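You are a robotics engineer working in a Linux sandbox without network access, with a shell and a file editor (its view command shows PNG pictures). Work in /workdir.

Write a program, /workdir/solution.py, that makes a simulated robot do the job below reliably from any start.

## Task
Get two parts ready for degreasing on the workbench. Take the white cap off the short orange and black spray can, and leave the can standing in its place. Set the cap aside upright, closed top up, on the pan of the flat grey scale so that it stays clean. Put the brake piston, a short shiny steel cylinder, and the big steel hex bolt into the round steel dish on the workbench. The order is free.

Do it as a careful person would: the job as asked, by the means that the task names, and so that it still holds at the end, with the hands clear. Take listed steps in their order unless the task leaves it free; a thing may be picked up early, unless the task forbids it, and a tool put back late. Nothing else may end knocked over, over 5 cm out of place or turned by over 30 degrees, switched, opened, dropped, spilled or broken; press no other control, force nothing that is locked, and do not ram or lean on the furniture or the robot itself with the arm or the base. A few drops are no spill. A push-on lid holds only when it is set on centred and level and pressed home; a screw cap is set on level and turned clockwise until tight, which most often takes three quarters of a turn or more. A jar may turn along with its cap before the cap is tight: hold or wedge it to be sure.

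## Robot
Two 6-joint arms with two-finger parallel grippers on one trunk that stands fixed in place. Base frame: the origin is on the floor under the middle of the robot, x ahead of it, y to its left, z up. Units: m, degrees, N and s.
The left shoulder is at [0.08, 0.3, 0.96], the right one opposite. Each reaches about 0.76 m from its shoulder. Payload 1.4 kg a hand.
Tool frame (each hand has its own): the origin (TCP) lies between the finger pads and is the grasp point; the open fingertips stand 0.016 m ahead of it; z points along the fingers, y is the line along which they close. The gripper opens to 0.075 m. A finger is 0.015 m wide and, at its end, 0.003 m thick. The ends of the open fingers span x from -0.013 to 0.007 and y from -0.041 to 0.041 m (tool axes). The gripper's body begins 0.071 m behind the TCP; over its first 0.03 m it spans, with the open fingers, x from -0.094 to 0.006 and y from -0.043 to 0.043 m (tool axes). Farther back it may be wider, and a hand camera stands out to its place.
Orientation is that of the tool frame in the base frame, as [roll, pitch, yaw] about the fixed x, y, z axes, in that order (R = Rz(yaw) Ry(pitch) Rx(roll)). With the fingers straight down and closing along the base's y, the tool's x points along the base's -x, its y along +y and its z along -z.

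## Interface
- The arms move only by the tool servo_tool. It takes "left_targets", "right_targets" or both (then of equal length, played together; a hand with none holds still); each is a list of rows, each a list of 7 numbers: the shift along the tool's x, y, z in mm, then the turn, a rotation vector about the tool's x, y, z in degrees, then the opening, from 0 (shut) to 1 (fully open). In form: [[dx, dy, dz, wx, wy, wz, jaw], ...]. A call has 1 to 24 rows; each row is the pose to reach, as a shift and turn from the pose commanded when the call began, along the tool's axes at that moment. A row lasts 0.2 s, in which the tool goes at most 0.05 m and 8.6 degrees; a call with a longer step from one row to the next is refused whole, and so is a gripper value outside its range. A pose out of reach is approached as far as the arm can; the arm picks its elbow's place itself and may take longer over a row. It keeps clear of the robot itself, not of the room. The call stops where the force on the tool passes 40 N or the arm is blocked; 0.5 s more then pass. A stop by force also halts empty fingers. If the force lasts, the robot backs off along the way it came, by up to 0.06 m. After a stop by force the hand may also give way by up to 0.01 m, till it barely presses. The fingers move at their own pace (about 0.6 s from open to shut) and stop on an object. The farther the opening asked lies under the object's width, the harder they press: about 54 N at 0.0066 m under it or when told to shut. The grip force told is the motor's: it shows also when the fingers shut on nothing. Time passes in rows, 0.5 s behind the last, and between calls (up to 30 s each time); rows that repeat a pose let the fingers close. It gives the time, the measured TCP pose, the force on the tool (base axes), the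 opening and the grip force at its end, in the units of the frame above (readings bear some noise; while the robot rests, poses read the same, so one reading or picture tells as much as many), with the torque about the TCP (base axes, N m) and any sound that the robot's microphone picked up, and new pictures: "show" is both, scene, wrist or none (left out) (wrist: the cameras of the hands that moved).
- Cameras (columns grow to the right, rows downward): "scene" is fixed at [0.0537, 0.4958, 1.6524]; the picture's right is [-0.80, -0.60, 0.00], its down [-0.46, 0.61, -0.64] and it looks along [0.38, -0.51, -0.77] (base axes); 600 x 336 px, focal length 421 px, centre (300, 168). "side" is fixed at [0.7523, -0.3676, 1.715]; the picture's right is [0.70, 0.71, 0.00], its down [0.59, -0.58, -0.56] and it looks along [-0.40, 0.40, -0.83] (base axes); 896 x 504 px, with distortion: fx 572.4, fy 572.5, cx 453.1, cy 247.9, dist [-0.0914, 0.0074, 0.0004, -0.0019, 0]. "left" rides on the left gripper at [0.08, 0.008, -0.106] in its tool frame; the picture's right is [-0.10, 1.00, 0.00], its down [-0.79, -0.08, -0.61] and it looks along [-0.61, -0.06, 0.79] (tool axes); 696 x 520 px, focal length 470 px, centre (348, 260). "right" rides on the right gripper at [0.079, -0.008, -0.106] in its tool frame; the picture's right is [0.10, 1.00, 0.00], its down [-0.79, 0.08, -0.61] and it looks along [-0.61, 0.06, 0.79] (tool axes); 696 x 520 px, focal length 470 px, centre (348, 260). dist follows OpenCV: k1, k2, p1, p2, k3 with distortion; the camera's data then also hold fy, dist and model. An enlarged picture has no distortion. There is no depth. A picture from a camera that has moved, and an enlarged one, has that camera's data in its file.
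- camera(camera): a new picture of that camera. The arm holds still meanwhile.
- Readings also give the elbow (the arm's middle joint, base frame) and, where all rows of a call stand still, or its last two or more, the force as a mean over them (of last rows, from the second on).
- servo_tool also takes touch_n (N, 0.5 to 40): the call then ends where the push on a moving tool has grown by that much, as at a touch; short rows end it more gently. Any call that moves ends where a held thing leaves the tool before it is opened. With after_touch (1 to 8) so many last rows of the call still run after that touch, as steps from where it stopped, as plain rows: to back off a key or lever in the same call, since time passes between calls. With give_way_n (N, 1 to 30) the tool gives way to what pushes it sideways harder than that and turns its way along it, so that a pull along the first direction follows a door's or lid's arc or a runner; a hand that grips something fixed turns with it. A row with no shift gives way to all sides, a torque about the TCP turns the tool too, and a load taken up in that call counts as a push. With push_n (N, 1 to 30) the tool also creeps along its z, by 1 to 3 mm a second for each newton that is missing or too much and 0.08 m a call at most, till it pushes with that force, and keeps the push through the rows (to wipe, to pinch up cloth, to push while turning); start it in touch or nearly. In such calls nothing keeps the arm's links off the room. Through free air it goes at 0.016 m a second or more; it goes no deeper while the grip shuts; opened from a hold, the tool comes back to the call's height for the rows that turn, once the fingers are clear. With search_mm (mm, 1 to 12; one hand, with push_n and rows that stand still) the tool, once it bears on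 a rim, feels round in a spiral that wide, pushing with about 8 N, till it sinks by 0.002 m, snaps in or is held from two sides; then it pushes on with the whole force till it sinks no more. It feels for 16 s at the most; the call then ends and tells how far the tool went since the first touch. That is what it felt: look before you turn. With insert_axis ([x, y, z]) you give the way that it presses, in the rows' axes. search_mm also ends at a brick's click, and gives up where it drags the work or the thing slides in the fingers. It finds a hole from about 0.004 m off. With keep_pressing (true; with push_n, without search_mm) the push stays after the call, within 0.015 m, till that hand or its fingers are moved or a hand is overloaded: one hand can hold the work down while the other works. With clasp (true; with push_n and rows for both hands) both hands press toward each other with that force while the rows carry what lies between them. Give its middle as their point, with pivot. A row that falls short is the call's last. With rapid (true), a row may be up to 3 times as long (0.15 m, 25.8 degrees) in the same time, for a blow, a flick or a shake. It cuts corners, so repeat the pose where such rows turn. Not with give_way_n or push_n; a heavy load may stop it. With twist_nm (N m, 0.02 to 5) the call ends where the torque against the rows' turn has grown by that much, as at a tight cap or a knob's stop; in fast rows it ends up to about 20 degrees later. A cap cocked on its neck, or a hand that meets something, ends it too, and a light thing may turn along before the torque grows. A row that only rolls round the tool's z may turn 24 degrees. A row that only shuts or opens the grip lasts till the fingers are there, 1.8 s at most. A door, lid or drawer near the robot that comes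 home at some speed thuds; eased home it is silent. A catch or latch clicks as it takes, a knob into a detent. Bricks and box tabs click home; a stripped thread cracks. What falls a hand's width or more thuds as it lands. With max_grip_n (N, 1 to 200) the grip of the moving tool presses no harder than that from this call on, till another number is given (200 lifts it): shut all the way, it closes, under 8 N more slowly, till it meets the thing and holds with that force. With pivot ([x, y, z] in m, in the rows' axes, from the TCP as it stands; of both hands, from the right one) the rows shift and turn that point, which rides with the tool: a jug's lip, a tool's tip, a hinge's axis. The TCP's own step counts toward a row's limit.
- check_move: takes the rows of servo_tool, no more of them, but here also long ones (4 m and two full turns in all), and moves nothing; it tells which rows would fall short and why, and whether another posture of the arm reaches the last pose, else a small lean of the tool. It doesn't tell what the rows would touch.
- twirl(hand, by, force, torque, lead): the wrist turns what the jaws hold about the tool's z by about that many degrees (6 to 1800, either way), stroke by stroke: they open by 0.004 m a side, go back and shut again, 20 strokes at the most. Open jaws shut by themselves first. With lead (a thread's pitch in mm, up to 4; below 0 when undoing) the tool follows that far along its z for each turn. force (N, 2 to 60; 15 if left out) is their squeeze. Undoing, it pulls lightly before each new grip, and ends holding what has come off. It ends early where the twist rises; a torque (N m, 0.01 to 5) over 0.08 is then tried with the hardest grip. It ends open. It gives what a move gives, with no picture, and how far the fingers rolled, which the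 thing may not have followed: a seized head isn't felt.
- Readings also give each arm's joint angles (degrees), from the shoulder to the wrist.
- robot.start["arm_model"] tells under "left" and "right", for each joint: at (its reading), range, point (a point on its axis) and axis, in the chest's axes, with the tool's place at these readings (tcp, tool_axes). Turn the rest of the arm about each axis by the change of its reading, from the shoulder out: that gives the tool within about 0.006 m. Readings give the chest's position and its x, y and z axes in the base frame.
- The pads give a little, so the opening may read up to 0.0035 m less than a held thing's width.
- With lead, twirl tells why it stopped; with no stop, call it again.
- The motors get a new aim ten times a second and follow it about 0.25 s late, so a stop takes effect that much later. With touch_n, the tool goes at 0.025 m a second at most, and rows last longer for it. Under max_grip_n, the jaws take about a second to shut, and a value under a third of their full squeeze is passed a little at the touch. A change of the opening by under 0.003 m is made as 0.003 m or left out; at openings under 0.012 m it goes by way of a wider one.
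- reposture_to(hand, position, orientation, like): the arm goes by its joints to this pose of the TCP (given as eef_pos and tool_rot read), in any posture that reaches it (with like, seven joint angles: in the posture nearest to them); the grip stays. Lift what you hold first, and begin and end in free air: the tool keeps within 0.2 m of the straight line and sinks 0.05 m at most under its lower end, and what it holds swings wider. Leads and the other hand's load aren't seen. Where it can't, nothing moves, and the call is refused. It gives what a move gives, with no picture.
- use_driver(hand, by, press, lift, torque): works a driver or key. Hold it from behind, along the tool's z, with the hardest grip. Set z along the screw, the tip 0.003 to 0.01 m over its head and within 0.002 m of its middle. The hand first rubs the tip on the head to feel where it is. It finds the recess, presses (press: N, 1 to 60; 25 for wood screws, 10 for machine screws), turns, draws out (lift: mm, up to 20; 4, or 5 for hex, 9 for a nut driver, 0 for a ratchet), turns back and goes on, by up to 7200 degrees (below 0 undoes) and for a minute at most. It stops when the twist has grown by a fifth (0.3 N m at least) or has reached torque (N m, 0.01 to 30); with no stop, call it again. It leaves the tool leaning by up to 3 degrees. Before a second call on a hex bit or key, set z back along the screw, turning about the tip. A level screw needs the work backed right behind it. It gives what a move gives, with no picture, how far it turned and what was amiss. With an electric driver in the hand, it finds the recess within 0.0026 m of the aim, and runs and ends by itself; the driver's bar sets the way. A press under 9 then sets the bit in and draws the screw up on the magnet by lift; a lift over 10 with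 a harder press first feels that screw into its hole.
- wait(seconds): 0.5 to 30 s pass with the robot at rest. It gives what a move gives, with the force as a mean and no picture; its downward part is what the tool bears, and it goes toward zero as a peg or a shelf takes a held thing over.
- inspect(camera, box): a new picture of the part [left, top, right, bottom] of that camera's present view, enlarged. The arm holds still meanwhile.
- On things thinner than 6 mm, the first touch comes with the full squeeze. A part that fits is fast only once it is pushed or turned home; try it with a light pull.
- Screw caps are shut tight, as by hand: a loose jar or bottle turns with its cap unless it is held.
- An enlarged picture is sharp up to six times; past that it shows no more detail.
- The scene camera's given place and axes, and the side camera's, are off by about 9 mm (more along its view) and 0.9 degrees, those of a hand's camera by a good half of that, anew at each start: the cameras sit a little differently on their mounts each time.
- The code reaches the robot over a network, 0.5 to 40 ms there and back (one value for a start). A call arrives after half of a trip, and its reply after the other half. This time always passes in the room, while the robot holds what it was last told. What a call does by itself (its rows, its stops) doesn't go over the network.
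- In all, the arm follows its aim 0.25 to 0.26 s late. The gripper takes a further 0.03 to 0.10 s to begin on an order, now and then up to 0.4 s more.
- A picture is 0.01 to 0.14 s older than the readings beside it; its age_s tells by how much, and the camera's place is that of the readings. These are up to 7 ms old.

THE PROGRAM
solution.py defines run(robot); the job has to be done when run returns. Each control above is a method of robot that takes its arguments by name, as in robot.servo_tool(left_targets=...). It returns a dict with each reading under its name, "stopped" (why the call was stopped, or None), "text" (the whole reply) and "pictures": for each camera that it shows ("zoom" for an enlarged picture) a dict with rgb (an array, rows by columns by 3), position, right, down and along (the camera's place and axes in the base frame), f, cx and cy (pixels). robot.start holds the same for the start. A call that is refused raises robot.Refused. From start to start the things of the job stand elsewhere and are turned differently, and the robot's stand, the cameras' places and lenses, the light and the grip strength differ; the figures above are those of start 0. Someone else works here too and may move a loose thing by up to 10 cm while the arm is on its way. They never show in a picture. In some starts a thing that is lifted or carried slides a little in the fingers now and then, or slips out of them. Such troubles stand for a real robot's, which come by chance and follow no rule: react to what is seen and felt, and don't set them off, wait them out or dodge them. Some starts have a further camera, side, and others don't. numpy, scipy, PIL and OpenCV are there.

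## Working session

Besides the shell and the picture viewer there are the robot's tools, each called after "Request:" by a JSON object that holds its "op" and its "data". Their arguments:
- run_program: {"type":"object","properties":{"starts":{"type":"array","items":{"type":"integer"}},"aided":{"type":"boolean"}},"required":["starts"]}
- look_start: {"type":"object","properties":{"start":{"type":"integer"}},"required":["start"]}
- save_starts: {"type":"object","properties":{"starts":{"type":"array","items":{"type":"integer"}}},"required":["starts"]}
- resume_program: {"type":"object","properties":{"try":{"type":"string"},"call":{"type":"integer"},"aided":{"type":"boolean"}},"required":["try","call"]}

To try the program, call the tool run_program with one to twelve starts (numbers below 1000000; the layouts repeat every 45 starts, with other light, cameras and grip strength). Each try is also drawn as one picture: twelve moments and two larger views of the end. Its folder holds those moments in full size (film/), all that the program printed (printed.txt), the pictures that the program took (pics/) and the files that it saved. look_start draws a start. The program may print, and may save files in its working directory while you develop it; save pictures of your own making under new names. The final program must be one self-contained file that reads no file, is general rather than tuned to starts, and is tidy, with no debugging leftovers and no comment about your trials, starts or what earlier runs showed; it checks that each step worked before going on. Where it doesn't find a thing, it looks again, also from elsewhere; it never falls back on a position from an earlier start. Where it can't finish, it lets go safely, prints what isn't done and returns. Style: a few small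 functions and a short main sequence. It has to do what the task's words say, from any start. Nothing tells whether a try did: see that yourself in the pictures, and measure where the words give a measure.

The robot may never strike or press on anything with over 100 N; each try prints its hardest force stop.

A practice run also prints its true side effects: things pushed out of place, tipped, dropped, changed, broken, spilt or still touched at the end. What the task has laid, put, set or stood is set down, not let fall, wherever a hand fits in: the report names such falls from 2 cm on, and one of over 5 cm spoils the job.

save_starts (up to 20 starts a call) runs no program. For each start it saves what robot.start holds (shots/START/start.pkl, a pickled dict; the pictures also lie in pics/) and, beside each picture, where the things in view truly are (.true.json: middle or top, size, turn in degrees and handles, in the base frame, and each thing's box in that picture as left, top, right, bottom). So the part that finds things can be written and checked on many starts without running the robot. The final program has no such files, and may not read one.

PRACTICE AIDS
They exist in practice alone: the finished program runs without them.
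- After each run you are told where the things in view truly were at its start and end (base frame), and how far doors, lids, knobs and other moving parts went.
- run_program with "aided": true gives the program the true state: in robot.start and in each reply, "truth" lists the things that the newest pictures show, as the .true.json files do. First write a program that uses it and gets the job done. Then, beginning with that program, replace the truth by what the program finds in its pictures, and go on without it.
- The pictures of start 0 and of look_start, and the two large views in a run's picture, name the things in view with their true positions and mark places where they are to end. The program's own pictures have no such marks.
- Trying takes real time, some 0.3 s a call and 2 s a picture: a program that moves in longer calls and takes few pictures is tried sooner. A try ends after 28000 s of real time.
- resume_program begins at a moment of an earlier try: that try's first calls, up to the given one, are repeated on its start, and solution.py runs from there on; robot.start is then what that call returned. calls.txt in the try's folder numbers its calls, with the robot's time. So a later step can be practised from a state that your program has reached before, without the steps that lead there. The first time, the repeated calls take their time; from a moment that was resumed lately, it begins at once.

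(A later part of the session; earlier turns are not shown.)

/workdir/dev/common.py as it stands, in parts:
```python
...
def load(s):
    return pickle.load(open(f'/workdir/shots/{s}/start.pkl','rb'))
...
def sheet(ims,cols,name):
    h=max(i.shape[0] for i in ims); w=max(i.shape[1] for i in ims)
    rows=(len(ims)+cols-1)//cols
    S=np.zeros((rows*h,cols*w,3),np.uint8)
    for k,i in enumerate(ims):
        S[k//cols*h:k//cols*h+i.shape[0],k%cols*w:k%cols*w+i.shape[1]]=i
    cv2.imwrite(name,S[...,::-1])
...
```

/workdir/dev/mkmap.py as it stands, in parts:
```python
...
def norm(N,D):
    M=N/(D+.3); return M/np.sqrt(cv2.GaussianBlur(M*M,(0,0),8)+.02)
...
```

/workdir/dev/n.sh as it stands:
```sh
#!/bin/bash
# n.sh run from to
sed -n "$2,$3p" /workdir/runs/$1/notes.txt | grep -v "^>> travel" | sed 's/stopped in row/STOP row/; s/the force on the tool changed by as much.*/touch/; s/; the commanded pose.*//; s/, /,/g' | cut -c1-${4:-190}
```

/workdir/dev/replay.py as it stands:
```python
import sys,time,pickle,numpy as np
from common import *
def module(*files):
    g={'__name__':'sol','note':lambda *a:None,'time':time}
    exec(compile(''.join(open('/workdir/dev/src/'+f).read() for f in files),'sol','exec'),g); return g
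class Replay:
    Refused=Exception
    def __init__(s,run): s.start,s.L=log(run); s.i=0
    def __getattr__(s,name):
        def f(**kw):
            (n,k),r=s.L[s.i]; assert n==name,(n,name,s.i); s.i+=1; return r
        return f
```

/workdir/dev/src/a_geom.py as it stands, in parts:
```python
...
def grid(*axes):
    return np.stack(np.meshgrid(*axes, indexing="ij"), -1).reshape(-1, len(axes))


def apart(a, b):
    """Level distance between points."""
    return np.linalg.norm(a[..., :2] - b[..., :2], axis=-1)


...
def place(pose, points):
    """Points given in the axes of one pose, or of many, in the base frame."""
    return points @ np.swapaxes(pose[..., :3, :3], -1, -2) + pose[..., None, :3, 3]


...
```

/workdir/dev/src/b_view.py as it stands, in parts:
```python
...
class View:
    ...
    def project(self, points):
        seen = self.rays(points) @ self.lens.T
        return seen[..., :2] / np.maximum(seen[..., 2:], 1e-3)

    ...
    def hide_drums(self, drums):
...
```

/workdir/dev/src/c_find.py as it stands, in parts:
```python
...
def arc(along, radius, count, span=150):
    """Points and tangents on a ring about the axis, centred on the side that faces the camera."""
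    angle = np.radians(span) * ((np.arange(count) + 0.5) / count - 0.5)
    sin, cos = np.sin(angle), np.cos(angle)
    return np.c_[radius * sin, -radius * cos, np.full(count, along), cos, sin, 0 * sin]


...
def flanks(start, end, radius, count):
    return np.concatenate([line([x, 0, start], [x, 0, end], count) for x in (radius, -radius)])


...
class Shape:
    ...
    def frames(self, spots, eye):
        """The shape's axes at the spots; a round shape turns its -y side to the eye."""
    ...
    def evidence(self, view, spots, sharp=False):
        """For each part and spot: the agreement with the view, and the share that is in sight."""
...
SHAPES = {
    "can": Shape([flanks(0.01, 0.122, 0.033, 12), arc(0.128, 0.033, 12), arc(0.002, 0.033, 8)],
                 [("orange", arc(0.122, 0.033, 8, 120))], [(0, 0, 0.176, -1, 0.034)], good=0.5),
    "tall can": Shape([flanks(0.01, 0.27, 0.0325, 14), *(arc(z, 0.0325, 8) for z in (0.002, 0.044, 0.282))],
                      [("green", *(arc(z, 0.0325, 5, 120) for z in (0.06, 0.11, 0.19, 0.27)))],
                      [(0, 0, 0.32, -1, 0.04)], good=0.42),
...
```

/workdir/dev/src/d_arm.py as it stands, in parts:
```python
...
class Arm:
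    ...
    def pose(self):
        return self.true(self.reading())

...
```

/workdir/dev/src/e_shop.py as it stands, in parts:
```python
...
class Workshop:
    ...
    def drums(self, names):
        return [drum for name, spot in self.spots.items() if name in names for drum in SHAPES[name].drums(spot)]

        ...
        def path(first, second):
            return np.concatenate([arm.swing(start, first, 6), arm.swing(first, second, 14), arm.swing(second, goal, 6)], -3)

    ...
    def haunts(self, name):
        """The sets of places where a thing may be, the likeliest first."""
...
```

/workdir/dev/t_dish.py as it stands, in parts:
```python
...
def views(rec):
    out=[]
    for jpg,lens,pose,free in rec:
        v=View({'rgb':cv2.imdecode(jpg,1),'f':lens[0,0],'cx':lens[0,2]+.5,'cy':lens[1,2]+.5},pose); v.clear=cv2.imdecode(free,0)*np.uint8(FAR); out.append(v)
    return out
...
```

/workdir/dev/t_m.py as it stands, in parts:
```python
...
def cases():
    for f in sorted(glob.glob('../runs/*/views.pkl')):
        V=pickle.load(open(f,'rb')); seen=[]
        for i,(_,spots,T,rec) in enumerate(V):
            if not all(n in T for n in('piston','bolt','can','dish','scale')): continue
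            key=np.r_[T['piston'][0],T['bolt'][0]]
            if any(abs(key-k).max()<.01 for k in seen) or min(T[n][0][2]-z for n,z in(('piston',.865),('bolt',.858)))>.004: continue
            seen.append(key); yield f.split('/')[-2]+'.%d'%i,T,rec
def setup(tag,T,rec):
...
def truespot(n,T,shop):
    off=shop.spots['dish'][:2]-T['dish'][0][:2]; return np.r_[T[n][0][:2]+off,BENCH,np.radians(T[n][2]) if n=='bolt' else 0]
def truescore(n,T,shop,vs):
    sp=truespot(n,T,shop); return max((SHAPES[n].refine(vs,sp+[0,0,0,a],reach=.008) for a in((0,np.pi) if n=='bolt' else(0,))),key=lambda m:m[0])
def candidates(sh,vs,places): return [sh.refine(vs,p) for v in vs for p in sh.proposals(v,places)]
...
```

View /workdir/runs/033_start52/film.png

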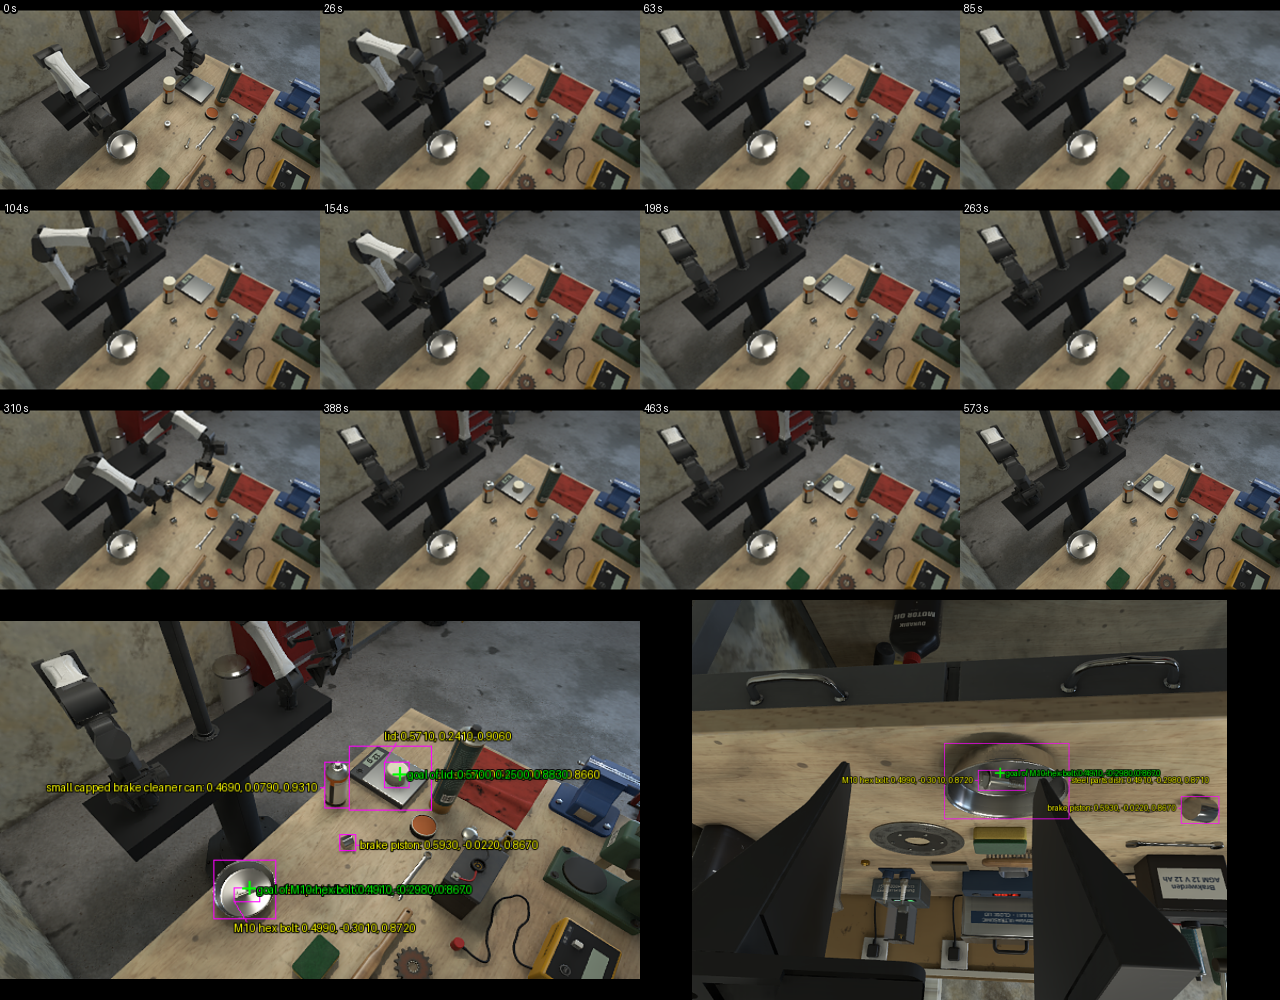

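```bash
cd /workdir/dev; ./n.sh 033_start52 52 82 230; cat t_v.py; python t_v.py 033_start52 1 piston
```

```text
>> fetch  piston
refine (can (0.6227 [0.4726,0.0814,0.85,0.0]) moved [-3.4,2.1,0.0,0.0] sight 0.7915) [38 0.0s]
refine (dish (0.7885 [0.492,-0.2978,0.85,0.0]) moved [2.4,-2.0,0.0,0.0] sight 1.0) [39 0.0s]
refine (scale (0.7545 [0.5687,0.2531,0.85,0.0032]) moved [-0.5,-1.7,0.0,5.5] sight 0.6499) [40 0.0s]
plan (plan_pick [26.6117,33.8467,1.0,55.7815,0.0214,0.0209] [1.0,0.83,1.0,2.76,0.98,5.5,1.01,1.58,1.0]) [40 5.7s]
   #41 62.8 r 2 r [0.0,0.0,0.0,0.0,0.0,0.0,0.9]  -> (0.2177 -0.3273 1.0399) F (1.8 0.5 1.5) w 0.064  
   #42 67.0 r 18 r [-221.0,312.8,217.7,-19.0,-8.7,-34.9,0.9]  -> (0.5607 -0.0744 0.9429) F (-0.1 -0.7 0.2) w 0.064  
refine (piston (0.6842 [0.5803,-0.0594,0.85,0.0]) moved [-0.5,-2.4,0.0,0.0] sight 1.5522) [44 0.0s]
   #45 68.9 r 5 r [11.8,4.3,53.8,-0.0,0.0,-0.6,0.9]  -> (0.5788 -0.0609 0.8926) F (-3.6 -2.2 -0.2) w 0.064  
   #46 70.1 r 3 r [8.7,0.5,17.6,0.2,0.1,0.1,0.9]  -> (0.5812 -0.0578 0.8758) F (1.1 0.3 1.5) w 0.064  
   #47 71.6 r 2 r [0.0,0.0,0.0,0.0,0.0,0.0,0.0] {'max_grip_n': 200} -> (0.5815 -0.0581 0.8737) F (-2.7 -1.9 0.2) w 0.0321  
   #48 73.0 r 4 r [-25.6,-0.9,-47.0,0.0,-0.0,-0.0,0.0]  -> (0.5716 -0.0633 0.9022) F (-7.0 -2.7 -4.2) w 0.0321  
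      TRUE piston [0.57,-0.064,0.893] yaw 103.0 tilt 3
   #49 73.9 r 2 r [-17.5,-0.5,-18.2,0.3,-3.1,-0.1,0.0]  -> (0.577 -0.0599 0.9272) F (-0.9 -0.2 -2.6) w 0.0333  
      TRUE piston [0.581,-0.051,0.873] yaw 104.0 tilt 24
>> deliver  piston
      TRUE piston [0.584,-0.045,0.873] yaw 108.0 tilt 38
      TRUE piston [0.591,-0.026,0.868] yaw 155.0 tilt 88
refine (dish (0.7631 [0.4917,-0.2975,0.85,0.0]) moved [-0.4,0.3,0.0,0.0] sight 1.0) [51 0.0s]
      TRUE piston [0.593,-0.022,0.867] yaw 159.0 tilt 90
refine (scale (0.7568 [0.5682,0.2536,0.85,0.0016]) moved [-0.5,0.5,0.0,-1.6] sight 0.6503) [52 0.0s]
plan (deliver [41.1066,0.0237,0.0194] [5.46,1.19,2.02,1.02]) [52 1.5s]
   #53 76.8 r 9 r [130.9,-158.7,-92.4,-8.2,-1.0,-12.0,0.0]  -> (0.5775 -0.0605 0.9312) F (0.9 -0.3 0.5) w 0.0 STOP row 1 (right hand): the held thing left the tool
!! TROUBLE in travel the right hand was stopped: STOP row 1 (right hand): the held thing left the tool
   #54 77.8 l 2 r [0.0,0.0,0.0,0.0,0.0,0.0,1.0]  -> (0.2193 0.3272 1.0388) F (-0.4 -0.5 -0.7) w 0.075  
   #55 79.1 r 4 r [-28.6,-1.3,-41.0,0.0,-0.0,-0.0,0.0]  -> (0.5762 -0.0605 0.9844) F (-9.0 -4.5 -3.6) w 0.0  
   #56 80.6 r 2 r [0.0,0.0,0.0,0.0,0.0,0.0,1.0]  -> (0.5771 -0.0599 0.9872) F (-4.1 -1.5 -0.7) w 0.0747  
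>> survey 
# crops of survey views round a true thing: t_v.py run survey_index thing [half]
from t_dish import *
V=pickle.load(open(f'../runs/{sys.argv[1]}/views.pkl','rb')); _,spots,T,rec=V[int(sys.argv[2])]; vs=views(rec); c=T[sys.argv[3]][0]; ims=[]; h=float(sys.argv[4]) if len(sys.argv)>4 else .07
for i,v in enumerate(vs):
    p=v.project(c); s=h*v.lens[0,0]/np.linalg.norm(c-v.pose[:3,3])
    if not(0<p[0]<v.rgb.shape[1] and 0<p[1]<v.rgb.shape[0]): continue
    M=np.array([[140/s,0,140-p[0]*140/s],[0,140/s,140-p[1]*140/s]]); im=cv2.warpAffine(np.uint8(v.rgb*(.6+.4*(v.clear>0)[...,None])),M,(280,280),flags=cv2.INTER_CUBIC); cv2.putText(im,str(i),(3,14),0,.5,(255,255,0)); ims.append(im)
sheet(ims,5,'a.png')
```

View /workdir/dev/a.png

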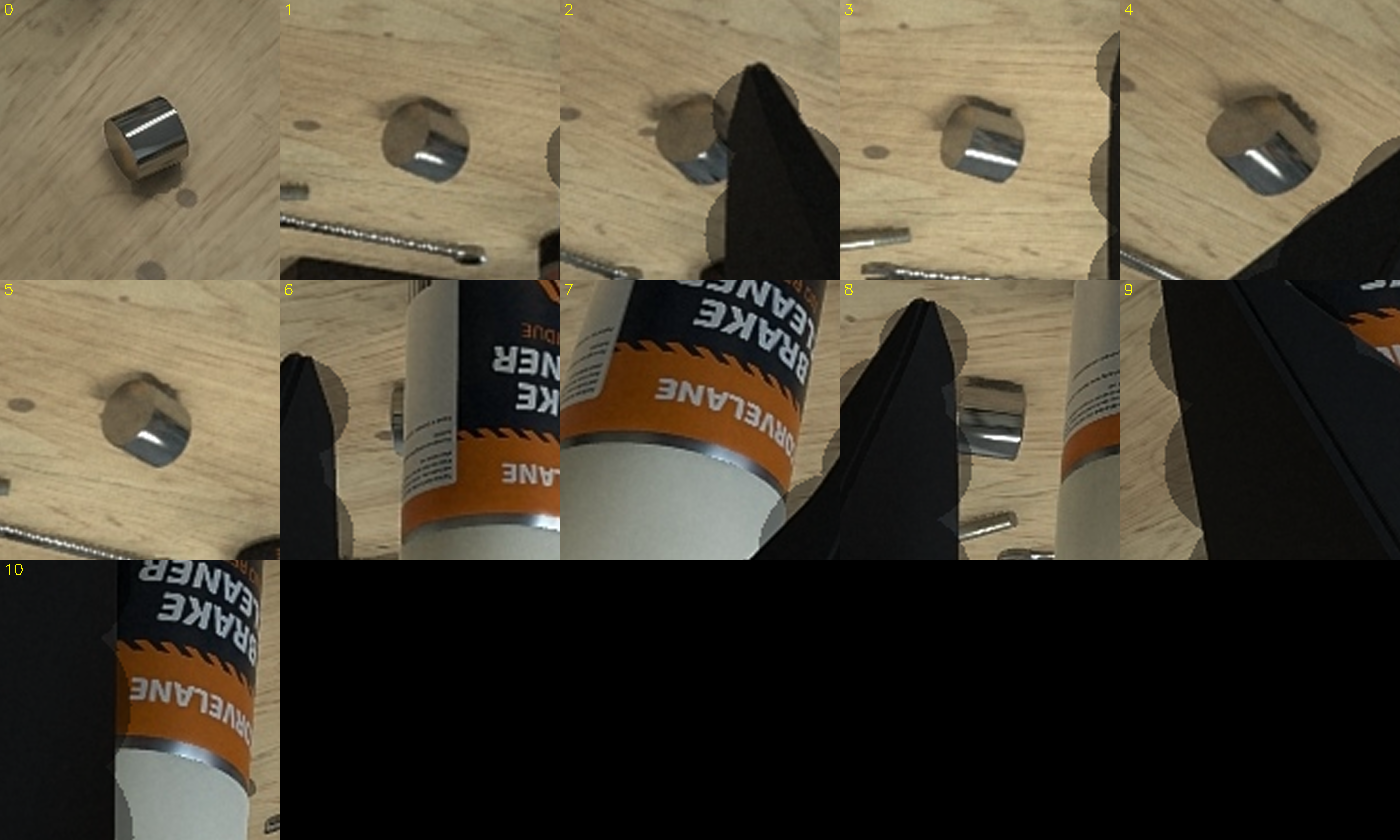

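```bash
cd /workdir/dev; grep "search (bolt" /workdir/runs/033_start48/notes.txt; grep "TRUE bolt" /workdir/runs/033_start48/notes.txt; python t_v.py 033_start48 1 bolt; cat t_dish.py | head -30; cat t_m.py; cat t_ph.py; grep -c "held thing left\|left the fingers" ../runs/*/notes.txt | grep -v ":0"
```

```text
search (bolt 11 (0.1894 [0.4877, -0.3058, 0.864, 2.4966])) [37 5.2s]
search (bolt 11 (0.2373 [0.6495, -0.2116, 0.85, 4.6638])) [37 38.7s]
search (bolt 11 (0.1851 [0.5304, -0.2548, 0.864, 0.3089])) [100 4.6s]
search (bolt 11 (0.2527 [0.6508, -0.2097, 0.85, 4.6871])) [100 45.8s]
search (bolt 11 (0.1917 [0.5029, -0.2729, 0.864, 5.6649])) [136 5.5s]
search (bolt 11 (0.2104 [0.5738, -0.0147, 0.85, 1.0478])) [136 46.8s]
search (bolt 11 (0.2249 [0.5024, -0.2664, 0.864, 5.6249])) [236 3.0s]
search (bolt 11 (0.3519 [0.6518, -0.2086, 0.85, 4.6804])) [236 28.5s]
search (bolt 11 (0.3645 [0.5347, -0.2722, 0.864, 4.7138])) [299 3.1s]
      TRUE bolt [0.649, -0.207, 0.858] yaw -84.0 tilt 0
      TRUE bolt [0.651, -0.202, 0.858] yaw -84.0 tilt 1
      TRUE bolt [0.642, -0.204, 0.893] yaw -84.0 tilt 3
      TRUE bolt [0.644, -0.205, 0.905] yaw -84.0 tilt 2
      TRUE bolt [0.529, -0.263, 0.911] yaw -87.0 tilt 2
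      TRUE bolt [0.535, -0.266, 0.899] yaw -87.0 tilt 1
      TRUE bolt [0.532, -0.267, 0.885] yaw -87.0 tilt 1
      TRUE bolt [0.533, -0.267, 0.873] yaw -87.0 tilt 1
from t_plan import *
import glob
def views(rec):
    out=[]
    for jpg,lens,pose,free in rec:
        v=View({'rgb':cv2.imdecode(jpg,1),'f':lens[0,0],'cx':lens[0,2]+.5,'cy':lens[1,2]+.5},pose); v.clear=cv2.imdecode(free,0)*np.uint8(FAR); out.append(v)
    return out
def bare(shape,**k):
    import copy; s=copy.copy(shape); s.parts=s.parts[:1]; return s
if __name__=='__main__':
  ims=[]
  for f in sorted(glob.glob(sys.argv[1]+'/views.pkl')):
    V=pickle.load(open(f,'rb')); first,last=views(V[0][3]),views(V[-1][3]); spots,T=V[-1][1:3]; row=f.split('/')[-2]; spots['dish']=SHAPES['dish'].search(last,places_round(T['dish'][0],.03))[1]
    for n in('piston','bolt'):
        if n not in spots or spots[n][2]<BENCH+.01: continue
        off=spots['dish'][:2]-T['dish'][0][:2]; sp=spots[n]; row+=f' | {n} err {(sp[:2]-off-T[n][0][:2])*1000//1}'+(f' {(np.degrees(sp[3])-T[n][2]+90)%180-90:.0f}' if n=='bolt' else '')
        for sh in (SHAPES[n],bare(SHAPES[n])):
            r=[[max(sh.refine(vs,sp+[0,0,0,a],reach=.012)[0] for a in ((0,np.pi) if n=='bolt' else (0,))) for vs in (vv,)] for vv in (last,first)]
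            row+=' %.2f/%.2f'%(r[0][0],r[1][0])
    print(row,flush=True)
    c=last[0].project(spots['dish'][:3]).astype(int); ims.append(cv2.resize(last[0].rgb[max(c[1]-110,0):c[1]+90,max(c[0]-110,0):c[0]+110],(220,200)))
  sheet(ims,7,'a.png')
# margins: true score vs. best phantom, for every saved survey with a part on the bench
from t_dish import *
import resource
def cases():
    for f in sorted(glob.glob('../runs/*/views.pkl')):
        V=pickle.load(open(f,'rb')); seen=[]
        for i,(_,spots,T,rec) in enumerate(V):
            if not all(n in T for n in('piston','bolt','can','dish','scale')): continue
            key=np.r_[T['piston'][0],T['bolt'][0]]
            if any(abs(key-k).max()<.01 for k in seen) or min(T[n][0][2]-z for n,z in(('piston',.865),('bolt',.858)))>.004: continue
            seen.append(key); yield f.split('/')[-2]+'.%d'%i,T,rec
def setup(tag,T,rec):
    vs=views(rec); shop=Workshop.__new__(Workshop); shop.spots={}; shop.missed={}; shop.placed={}; shop.left,shop.right=shop.arms=[type('A',(),{'base':np.array([.06,y,.96])}) for y in(.3,-.3)]; c=f'cache/sp_{tag}.pkl'
    if os.path.exists(c):
        shop.spots=pickle.load(open(c,'rb'))
        for v in vs: v.hide_drums(shop.drums(set(shop.spots)))
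    else:
        for n in('can','tall can','scale','dish','cap'):
            shop.find(n,vs)
            for v in vs: v.hide_drums(shop.drums({n}))
        pickle.dump(shop.spots,open(c,'wb'))
    return vs,shop
def truespot(n,T,shop):
    off=shop.spots['dish'][:2]-T['dish'][0][:2]; return np.r_[T[n][0][:2]+off,BENCH,np.radians(T[n][2]) if n=='bolt' else 0]
def truescore(n,T,shop,vs):
    sp=truespot(n,T,shop); return max((SHAPES[n].refine(vs,sp+[0,0,0,a],reach=.008) for a in((0,np.pi) if n=='bolt' else(0,))),key=lambda m:m[0])
def candidates(sh,vs,places): return [sh.refine(vs,p) for v in vs for p in sh.proposals(v,places)]
if __name__=='__main__':
  for tag,T,rec in list(cases())[int(sys.argv[1])::2]:
    vs,shop=setup(tag,T,rec); row=tag
    for n in('piston','bolt'):
        if T[n][0][2]>.869: continue
        sc,sp=truescore(n,T,shop,vs); C=candidates(SHAPES[n],vs,list(shop.haunts(n))[-1]); pickle.dump((sp,C),open(f'cache/cand_{tag}_{n}.pkl','wb'))
        near=[c[0] for c in C if apart(c[1],sp)<.006]; ph=max((c for c in C if apart(c[1],sp)>.025),key=lambda c:c[0])
        row+=f' | {n[0]} {sc:.2f} x{len(near)} ph {ph[0]:.2f} {ph[1][:2]}'
        if n=='piston':
            shop.spots[n]=sp
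            for v in vs: v.hide_drums(shop.drums({n}))
    print(row,flush=True)
  print(resource.getrusage(0).ru_maxrss//1024,'MB')
# crops round a base point in a survey: t_ph.py run idx x y [half]
from t_dish import *
ims=[]
for arg in sys.argv[1:]:
    run,idx,x,y=arg.split(','); V=pickle.load(open(f'../runs/{run}/views.pkl','rb')); _,spots,T,rec=V[int(idx)]; vs=views(rec); c=np.array([float(x),float(y),.86]); h=.1; n=0
    for i,v in enumerate(vs):
        p=v.project(c); s=h*v.lens[0,0]/np.linalg.norm(c-v.pose[:3,3])
        if not v.clear.take(v.pixels(p)) or n>=4: continue
        M=np.array([[120/s,0,120-p[0]*120/s],[0,120/s,120-p[1]*120/s]]); im=cv2.warpAffine(np.uint8(v.rgb*(.6+.4*(v.clear>0)[...,None])),M,(240,240),flags=cv2.INTER_CUBIC); cv2.putText(im,str(i),(3,14),0,.5,(255,255,0)); ims.append(im); n+=1
    ims+=[np.zeros((240,240,3),np.uint8)]*(4-n)
sheet(ims,4,'a.png')
../runs/014_start1/notes.txt:2
../runs/015_start4/notes.txt:4
../runs/015_start8/notes.txt:2
../runs/023_start1/notes.txt:2
../runs/026_start28/notes.txt:2
../runs/026_start29/notes.txt:5
../runs/030_start15/notes.txt:2
../runs/032_start27/notes.txt:4
../runs/033_start52/notes.txt:2
```

View /workdir/dev/a.png

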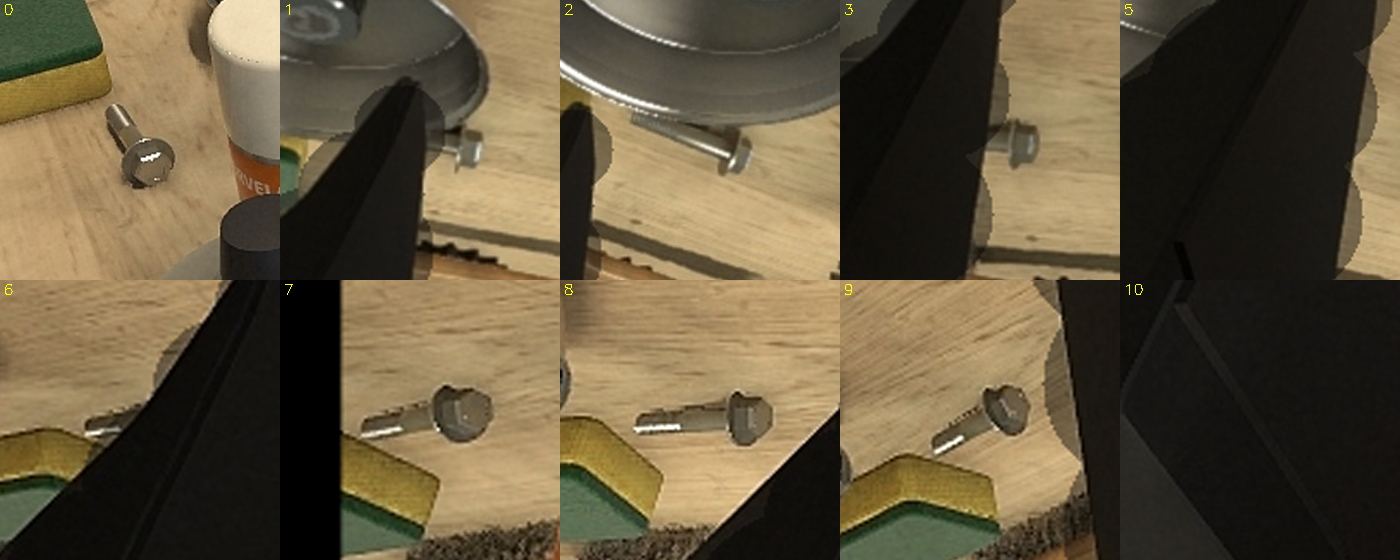

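```bash
cd /workdir/dev; cat t_plan.py | head -20; cat > t_ov.py <<'E'
# overlay of the model at the true place + score parts: t_ov.py thing run,idx ...
from t_m import *
n=sys.argv[1]; ims=[]; sh=SHAPES[n]; COL={'outline':(0,255,0),'odd':(255,0,255),'wood':(0,200,255)}
for arg in sys.argv[2:]:
    run,i=arg.split(','); _,spots,T,rec=pickle.load(open(f'../runs/{run}/views.pkl','rb'))[int(i)]; vs,shop=setup(f'{run}.{i}',T,rec)
    sc,sp=truescore(n,T,shop,vs); E=np.array([sh.evidence(v,sp[None])[...,0] for v in vs]); tot=E.sum(0)
    print(arg,round(sc,2),sp.round(4),'parts',(tot[:,0]/(tot[:,1]+1e-9)).round(2),'sight',tot[:,1].round(1))
    for k in np.argsort(-E[:,0,1])[:4]:
        v=vs[k]; print('   view',k,(E[k,:,0]/(E[k,:,1]+1e-9)).round(2),'w %.2f'%E[k,0,1])
        c=sp[:3]+[0,0,.007]; p=v.project(c); s=.05*v.lens[0,0]/np.linalg.norm(c-v.pose[:3,3]); H=170
        M=np.array([[H/s,0,H-p[0]*H/s],[0,H/s,H-p[1]*H/s]]); im=cv2.warpAffine(np.uint8(v.rgb*(.6+.4*(v.clear>0)[...,None])),M,(2*H,2*H),flags=cv2.INTER_CUBIC)
        F=sh.frames(sp[None],v.pose[:3,3])[0]
        for name,rows in sh.parts:
            for q in v.project(place(F,rows[:,:3])): cv2.circle(im,tuple(np.int32(M@np.r_[q,1])),2 if name=='outline' else 1,COL.get(name,(255,0,0)),-1)
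        cv2.putText(im,str(k),(3,14),0,.5,(255,255,0)); ims.append(im)
sheet(ims,4,'a.png')
E
python t_ov.py bolt 033_start48,0 032_start27,0 033_start52,0
```

```text
from replay import *
g=module(*sorted(f for f in os.listdir('src') if f[0]<'x')); globals().update({k:v for k,v in g.items() if not k.startswith('__')})
TN={'brake piston':'piston','M10 hex bolt':'bolt','steel parts dish':'dish','scale pan':'scale','lid':'can'}
np.set_printoptions(suppress=True,linewidth=220,precision=2)
LAST=[]; p0=plan
def plan2(m,*r,**k):
    v,l=p0(m,*r,**k); LAST[:]=[v,np.minimum(np.array(m(*v),float),.99)]; return v,l
g['plan']=plan2
class R: pass
def mk(s):
    r=R(); r.start=load(s); shop=Workshop(r); T=truth(s)
    for a in shop.arms: setp(a,a.polar(*PARK))
    for n,k in TN.items(): c=T[n].get('centre') or T[n]['top']; shop.spots[k]=np.r_[c[:2],BENCH,np.radians(T[n]['yaw'])*(k=='bolt')]
    shop.spots['tall can']=shop.spots['scale']+[.15,.015,0,0]; return shop
def setp(a,p): a.readings[a.name+'_eef_pos']=p[:3,3]; a.readings[a.name+'_tool_rot']=Rotation.from_matrix(p[:3,:3]).as_euler('xyz',degrees=True)
M=lambda:''.join('%d'%(m*10) if m>=0 else '-' for m in LAST[1])
if __name__=='__main__':
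  for s in (range(int(sys.argv[1]),30,2) if ',' not in sys.argv[1] else eval(sys.argv[1])):
    try: shop=mk(s)
    except KeyError as e: print(s,e); continue
033_start48,0 0.25 [ 0.65 -0.21  0.85 -1.6 ] parts [0.41 0.58 0.7  0.82 0.68 0.75 0.56] sight [0.7 0.7 0.7 0.5 0.8 0.6 0.6]
   view 2 [0.55 0.77 0.76 0.   0.7  0.86 0.76] w 0.23
   view 5 [0.25 0.46 0.67 0.   0.   0.65 0.  ] w 0.17
   view 0 [0.39 0.38 0.   0.79 0.83 0.77 0.62] w 0.13
   view 7 [0.27 0.71 0.81 0.91 0.31 0.87 0.1 ] w 0.08
032_start27,0 0.31 [ 0.62 -0.2   0.85  0.34] parts [0.35 0.76 0.69 0.92 0.84 0.85 0.79] sight [1.  1.  1.2 0.8 0.9 1.2 0.9]
   view 2 [0.37 0.81 0.71 0.92 0.91 0.96 0.9 ] w 0.31
   view 0 [0.38 0.77 0.83 0.94 0.89 0.92 0.96] w 0.31
   view 5 [0.3  0.62 0.35 0.   0.72 0.61 0.52] w 0.18
   view 1 [0.29 0.81 0.59 0.89 0.   0.82 0.  ] w 0.11
033_start52,0 0.48 [ 0.73 -0.07  0.85  1.91] parts [0.53 0.79 0.8  0.88 0.93 0.9  0.87] sight [1.4 1.5 1.4 1.4 1.4 1.3 1.4]
   view 0 [0.64 0.74 0.8  0.98 0.96 0.96 0.98] w 0.43
   view 5 [0.4  0.82 0.79 0.89 0.89 0.87 0.82] w 0.18
   view 3 [0.42 0.8  0.74 0.89 0.91 0.9  0.88] w 0.17
   view 2 [0.47 0.86 0.9  0.93 0.92 0.85 0.86] w 0.16
```

View /workdir/dev/a.png

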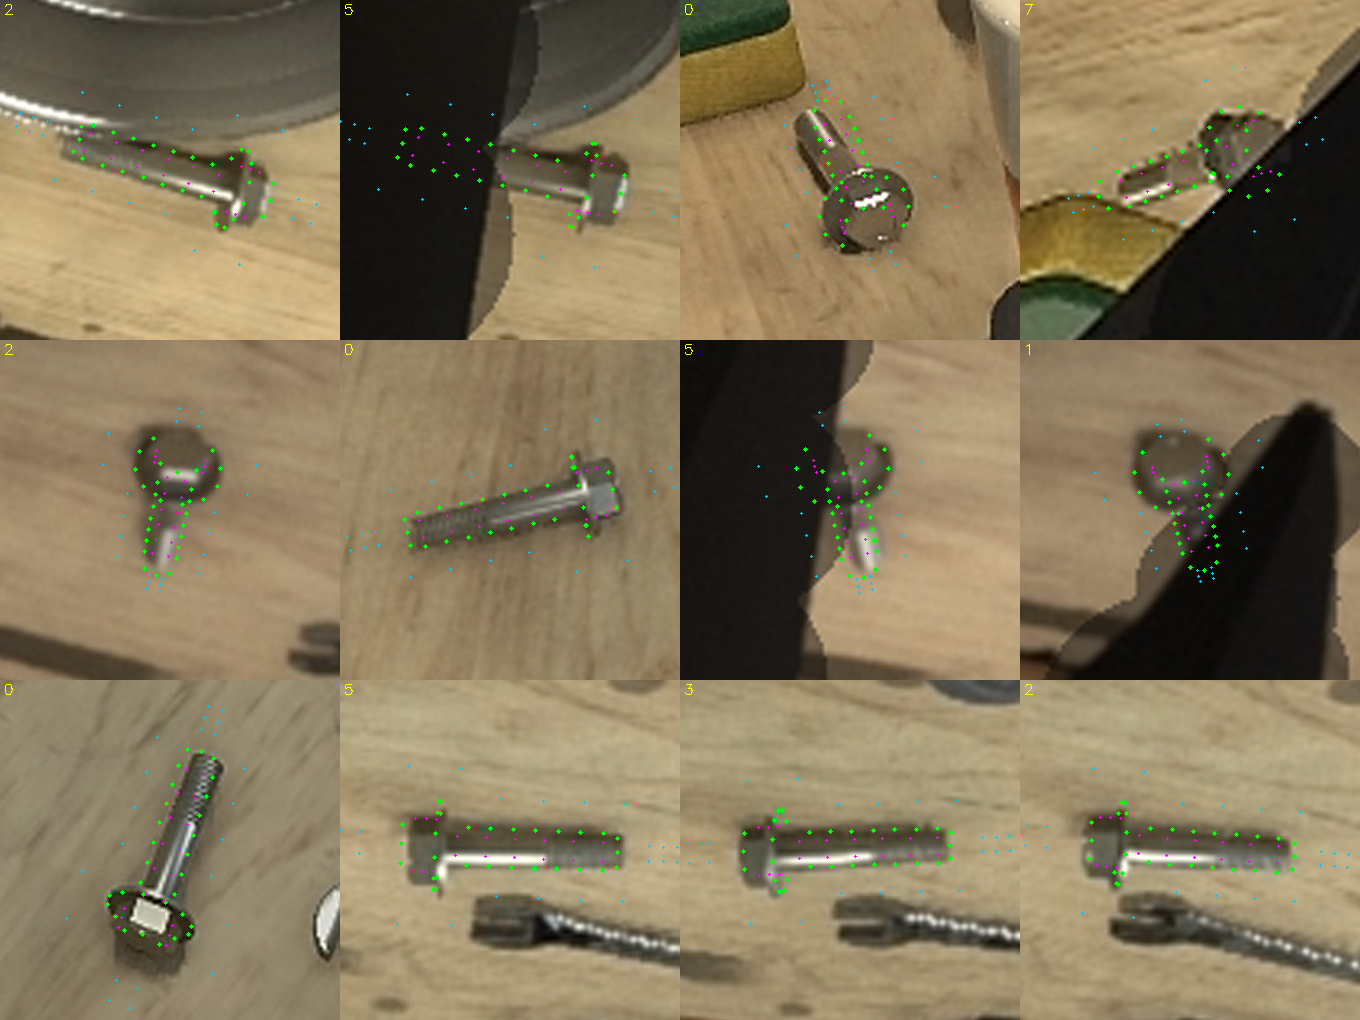

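```bash
cd /workdir/dev; nproc; free -m; ls cache | wc -l; ls cache | grep cand | grep bolt | tr '\n' ' '; cat > t_m2.py <<'E'
# fill the candidate cache for the cases that lack it
from t_m import *
for tag,T,rec in list(cases())[int(sys.argv[1])::2]:
    if os.path.exists(f'cache/cand_{tag}_bolt.pkl') or T['bolt'][0][2]>.869: continue
    vs,shop=setup(tag,T,rec); row=tag
    for n in('piston','bolt'):
        if T[n][0][2]>.869: continue
        sc,sp=truescore(n,T,shop,vs); C=candidates(SHAPES[n],vs,list(shop.haunts(n))[-1]); pickle.dump((sp,C),open(f'cache/cand_{tag}_{n}.pkl','wb'))
        near=[c[0] for c in C if apart(c[1],sp)<.006]; ph=max((c for c in C if apart(c[1],sp)>.025),key=lambda c:c[0])
        row+=f' | {n[0]} {sc:.2f} x{len(near)} ph {ph[0]:.2f} {ph[1][:2]}'
        if n=='piston':
            shop.spots[n]=sp
            for v in vs: v.hide_drums(shop.drums({n}))
    print(row,flush=True)
E
(OMP_NUM_THREADS=1 timeout 570 python t_m2.py 0 > o1.txt 2>&1 & OMP_NUM_THREADS=1 timeout 570 python t_m2.py 1 > o2.txt 2>&1; wait); cat o1.txt o2.txt
```

```text
2
               total        used        free      shared  buff/cache   available
Mem:            3984         324        3070          13         827        3659
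Swap:              0           0           0
104
cand_026_start10.0_bolt.pkl cand_026_start10.1_bolt.pkl cand_026_start11.0_bolt.pkl cand_026_start17.0_bolt.pkl cand_026_start20.0_bolt.pkl cand_026_start20.1_bolt.pkl cand_026_start20.2_bolt.pkl cand_026_start20.3_bolt.pkl cand_026_start23.0_bolt.pkl cand_026_start28.0_bolt.pkl cand_026_start28.1_bolt.pkl cand_026_start29.0_bolt.pkl cand_026_start29.1_bolt.pkl cand_029_start12.0_bolt.pkl cand_029_start17.0_bolt.pkl cand_029_start20.0_bolt.pkl cand_029_start23.0_bolt.pkl cand_030_start13.0_bolt.pkl cand_030_start14.0_bolt.pkl cand_030_start14.1_bolt.pkl cand_030_start15.0_bolt.pkl cand_030_start16.0_bolt.pkl cand_030_start19.0_bolt.pkl cand_030_start19.1_bolt.pkl cand_030_start22.0_bolt.pkl cand_030_start22.1_bolt.pkl cand_030_start24.0_bolt.pkl cand_030_start26.0_bolt.pkl cand_030_start9.0_bolt.pkl 031_start14.0 | p 0.80 x11 ph 0.29 [ 0.72 -0.38] | b 0.45 x2 ph 0.29 [ 0.43 -0.1 ]
031_start19.0 | p 0.73 x9 ph 0.30 [0.62 0.13] | b 0.49 x9 ph 0.21 [0.59 0.1 ]
031_start21.1 | b 0.37 x5 ph 0.17 [0.67 0.03]
031_start9.0 | p 0.71 x8 ph 0.32 [0.65 0.21] | b 0.40 x6 ph 0.21 [0.44 0.08]
032_start27.1 | p 0.73 x10 ph 0.32 [0.6  0.09] | b 0.34 x5 ph 0.24 [ 0.67 -0.07]
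032_start49.0 | p 0.66 x7 ph 0.24 [ 0.82 -0.1 ] | b 0.42 x7 ph 0.18 [0.77 0.07]
032_start51.0 | p 0.76 x8 ph 0.29 [ 0.73 -0.33] | b 0.47 x7 ph 0.25 [ 0.68 -0.04]
033_start46.0 | p 0.74 x10 ph 0.25 [0.66 0.09] | b 0.46 x5 ph 0.29 [ 0.3  -0.44]
033_start48.0 | p 0.73 x11 ph 0.29 [0.67 0.18] | b 0.25 x1 ph 0.21 [0.73 0.08]
033_start52.0 | p 0.67 x7 ph 0.27 [0.71 0.15] | b 0.48 x8 ph 0.18 [0.49 0.17]
033_start55.0 | p 0.66 x9 ph 0.36 [0.71 0.15] | b 0.43 x7 ph 0.20 [0.77 0.07]
031_start18.0 | p 0.68 x11 ph 0.30 [0.66 0.19] | b 0.53 x8 ph 0.21 [ 0.51 -0.29]
031_start21.0 | p 0.67 x10 ph 0.27 [0.61 0.19] | b 0.45 x6 ph 0.20 [0.5  0.02]
031_start25.0 | p 0.80 x10 ph 0.31 [0.61 0.16] | b 0.53 x9 ph 0.21 [0.51 0.07]
032_start27.0 | p 0.72 x10 ph 0.31 [0.61 0.09] | b 0.31 x2 ph 0.25 [ 0.48 -0.07]
032_start45.0 | p 0.80 x9 ph 0.25 [0.66 0.2 ] | b 0.57 x8 ph 0.25 [0.72 0.03]
032_start50.0 | p 0.70 x8 ph 0.29 [0.6  0.14] | b 0.60 x11 ph 0.23 [0.45 0.06]
032_start53.0 | p 0.77 x9 ph 0.27 [ 0.73 -0.1 ] | b 0.45 x7 ph 0.33 [0.56 0.04]
033_start47.0 | p 0.80 x11 ph 0.31 [0.67 0.23] | b 0.44 x5 ph 0.18 [0.72 0.03]
033_start48.1 | b 0.24 x0 ph 0.20 [ 0.57 -0.01]
033_start52.1 | p 0.41 x6 ph 0.27 [0.71 0.15] | b 0.42 x5 ph 0.24 [ 0.6  -0.01]
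033_start54.0 | p 0.73 x7 ph 0.30 [ 0.77 -0.04] | b 0.46 x5 ph 0.23 [0.44 0.07]
```

```bash
cd /workdir/dev; cat > t_alt.py <<'E'
# per-view, per-shift evidence for the true bolt and the best phantoms -> cache/alt_*.pkl
from t_m import *
import copy
sh=copy.copy(SHAPES['bolt'])
o=sh.parts[0][1]
sh.parts=sh.parts+[('outline',o[:7]),('outline',o[7:14]),('outline',o[14:17]),('outline',o[17:27]),('outline',o[27:]),('outline',flanks(-.028,-.023,.0082,2)),('outline',arc(-.03,.008,8,300)),
   ('wood',flanks(-.005,.028,.0095,4)),('odd',arc(-.0205,.009,8,360))]
S=grid(np.arange(-4,5),np.arange(-4,5),[0],[-1,0,1])*[.0008,.0008,0,.05]
for tag,T,rec in list(cases())[int(sys.argv[1])::2]:
    f=f'cache/cand_{tag}_bolt.pkl'
    if not os.path.exists(f): continue
    vs,shop=setup(tag,T,rec)
    if T['piston'][0][2]<.869: shop.spots['piston']=truespot('piston',T,shop); [v.hide_drums(shop.drums({'piston'})) for v in vs]
    sp,C=pickle.load(open(f,'rb')); picks=[sp]
    for sc,c in sorted(C,key=lambda c:-c[0]):
        if apart(c,sp)>.03 and all(apart(c,p)>.01 for p in picks) and len(picks)<16: picks.append(c)
    E=np.float32([[[sh.evidence(v,p+S,sharp) for sharp in(0,1)] for v in vs] for p in picks])
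    pickle.dump((np.array(picks),S,np.float16(E)),open(f'cache/alt_{tag}.pkl','wb'))
E
(OMP_NUM_THREADS=1 timeout 570 python t_alt.py 0 > o1.txt 2>&1 & OMP_NUM_THREADS=1 timeout 570 python t_alt.py 1 > o2.txt 2>&1; wait); cat o1.txt o2.txt; ls cache/alt* | wc -l
```

```text
51
```

```bash
cd /workdir/dev; cat > t_alt2.py <<'E'
import pickle,glob,numpy as np
np.set_printoptions(suppress=True,linewidth=220,precision=2)
D={f[10:-4]:pickle.load(open(f,'rb')) for f in sorted(glob.glob('cache/alt_*'))}
# E: cand, view, sharp, part, (match,sight), shift ; parts 0 outline,1-2 odd,3-6 wood,7,8 flanks,9 tip,10 flange,11 head top,12 head flanks,13 head ring,14 close wood,15 odd flange
def pooled(E,S,reach,sharp,pick,yaw=0,pen=0):
    E=np.float32(E); ok=(np.hypot(S[:,0],S[:,1])<=reach+1e-6)&(abs(S[:,3])<=yaw+1e-6); E=E[...,ok]; r=np.hypot(S[ok,0],S[ok,1])
    X=E[:,:,sharp]; crit=pick(E[:,:,sharp])-pen*(r/.003)**2*X[:,:,0,1]
    k=crit.argmax(-1); return np.take_along_axis(X,k[:,:,None,None,None],-1)[...,0].sum(1)
def col(P,idx,a=.2,b=1.2): return np.minimum(a+b*(P[:,idx,0]+.04)/(P[:,idx,1]+.1),1).prod(1)
def edge(P,idx=0): return P[:,idx,0]/(P[:,idx,1]+.15)
base=lambda P:edge(P)*col(P,[1,2,3,4,5,6])
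def report(name,fn,show=False):
    t=[];p=[]
    for tag,(picks,S,E) in D.items():
        s=fn(E,S); t.append(s[0]); p.append(s[1:].max())
        if show and (s[0]<1.5*p[-1]): print('    ',tag,s[0].round(2),p[-1].round(2),picks[1+s[1:].argmax()][:2])
    t=np.array(t);p=np.array(p); m=np.median(t)
    print('%-28s'%name,'med %.2f'%m,'true lo',np.sort(t)[:6]/m,'ph hi',np.sort(p)[::-1][:6]/m,'ratio lo',np.sort(t/p)[:4])
o=lambda X:X[:,:,0,0]
oc=lambda X:X[:,:,0,0]+.25*X[:,:,1:7,0].sum(2)
if __name__=='__main__':
  report('base',lambda E,S:base(pooled(E,S,0,0,o)),True)
  for sharp in(0,1):
    for r in(.0016,.0024,.0032):
        for nm,pk in(('o',o),('oc',oc)):
            report(f'shift {r} sh{sharp} {nm}',lambda E,S:base(pooled(E,S,r,sharp,pk)))
E
python t_alt2.py
```

```text
     026_start20.3 0.28 0.23 [ 0.56 -0.16]
     030_start14.0 0.44 0.31 [ 0.43 -0.1 ]
     032_start27.0 0.31 0.25 [ 0.48 -0.07]
     032_start27.1 0.34 0.24 [ 0.67 -0.07]
     032_start53.0 0.45 0.33 [0.56 0.04]
     033_start48.0 0.25 0.21 [0.73 0.08]
     033_start48.1 0.24 0.2 [ 0.57 -0.01]
base                         med 0.46 true lo [0.53 0.54 0.6  0.67 0.71 0.74] ph hi [0.72 0.7  0.68 0.63 0.63 0.58] ratio lo [1.17 1.2  1.2  1.25]
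shift 0.0016 sh0 o           med 0.49 true lo [0.51 0.51 0.63 0.7  0.75 0.76] ph hi [0.68 0.66 0.65 0.6  0.6  0.6 ] ratio lo [1.18 1.26 1.27 1.34]
shift 0.0016 sh0 oc          med 0.49 true lo [0.52 0.54 0.61 0.73 0.75 0.75] ph hi [0.69 0.66 0.61 0.6  0.6  0.59] ratio lo [1.14 1.15 1.32 1.35]
shift 0.0024 sh0 o           med 0.50 true lo [0.5  0.55 0.65 0.69 0.76 0.76] ph hi [0.66 0.65 0.64 0.59 0.59 0.57] ratio lo [1.25 1.27 1.37 1.38]
shift 0.0024 sh0 oc          med 0.49 true lo [0.56 0.59 0.61 0.71 0.75 0.77] ph hi [0.69 0.66 0.65 0.61 0.59 0.59] ratio lo [1.21 1.37 1.42 1.43]
shift 0.0032 sh0 o           med 0.50 true lo [0.47 0.49 0.65 0.69 0.75 0.77] ph hi [0.65 0.64 0.64 0.6  0.6  0.6 ] ratio lo [1.15 1.15 1.35 1.4 ]
shift 0.0032 sh0 oc          med 0.50 true lo [0.48 0.62 0.63 0.7  0.74 0.74] ph hi [0.67 0.65 0.64 0.6  0.59 0.56] ratio lo [1.16 1.33 1.39 1.41]
shift 0.0016 sh1 o           med 0.27 true lo [0.45 0.51 0.51 0.73 0.82 0.83] ph hi [0.78 0.65 0.63 0.61 0.61 0.59] ratio lo [0.93 1.04 1.09 1.39]
shift 0.0016 sh1 oc          med 0.26 true lo [0.48 0.48 0.52 0.75 0.79 0.83] ph hi [0.8  0.64 0.62 0.61 0.6  0.6 ] ratio lo [0.98 1.07 1.12 1.36]
shift 0.0024 sh1 o           med 0.28 true lo [0.4  0.48 0.53 0.71 0.79 0.8 ] ph hi [0.74 0.61 0.61 0.6  0.58 0.58] ratio lo [0.91 1.05 1.13 1.43]
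shift 0.0024 sh1 oc          med 0.27 true lo [0.46 0.5  0.52 0.74 0.77 0.78] ph hi [0.76 0.62 0.61 0.61 0.59 0.58] ratio lo [1.02 1.13 1.2  1.36]
shift 0.0032 sh1 o           med 0.28 true lo [0.41 0.44 0.55 0.7  0.78 0.8 ] ph hi [0.75 0.61 0.61 0.59 0.59 0.58] ratio lo [0.87 0.97 1.14 1.27]
shift 0.0032 sh1 oc          med 0.28 true lo [0.46 0.49 0.52 0.74 0.75 0.76] ph hi [0.76 0.61 0.6  0.6  0.57 0.57] ratio lo [1.07 1.1  1.11 1.36]
```

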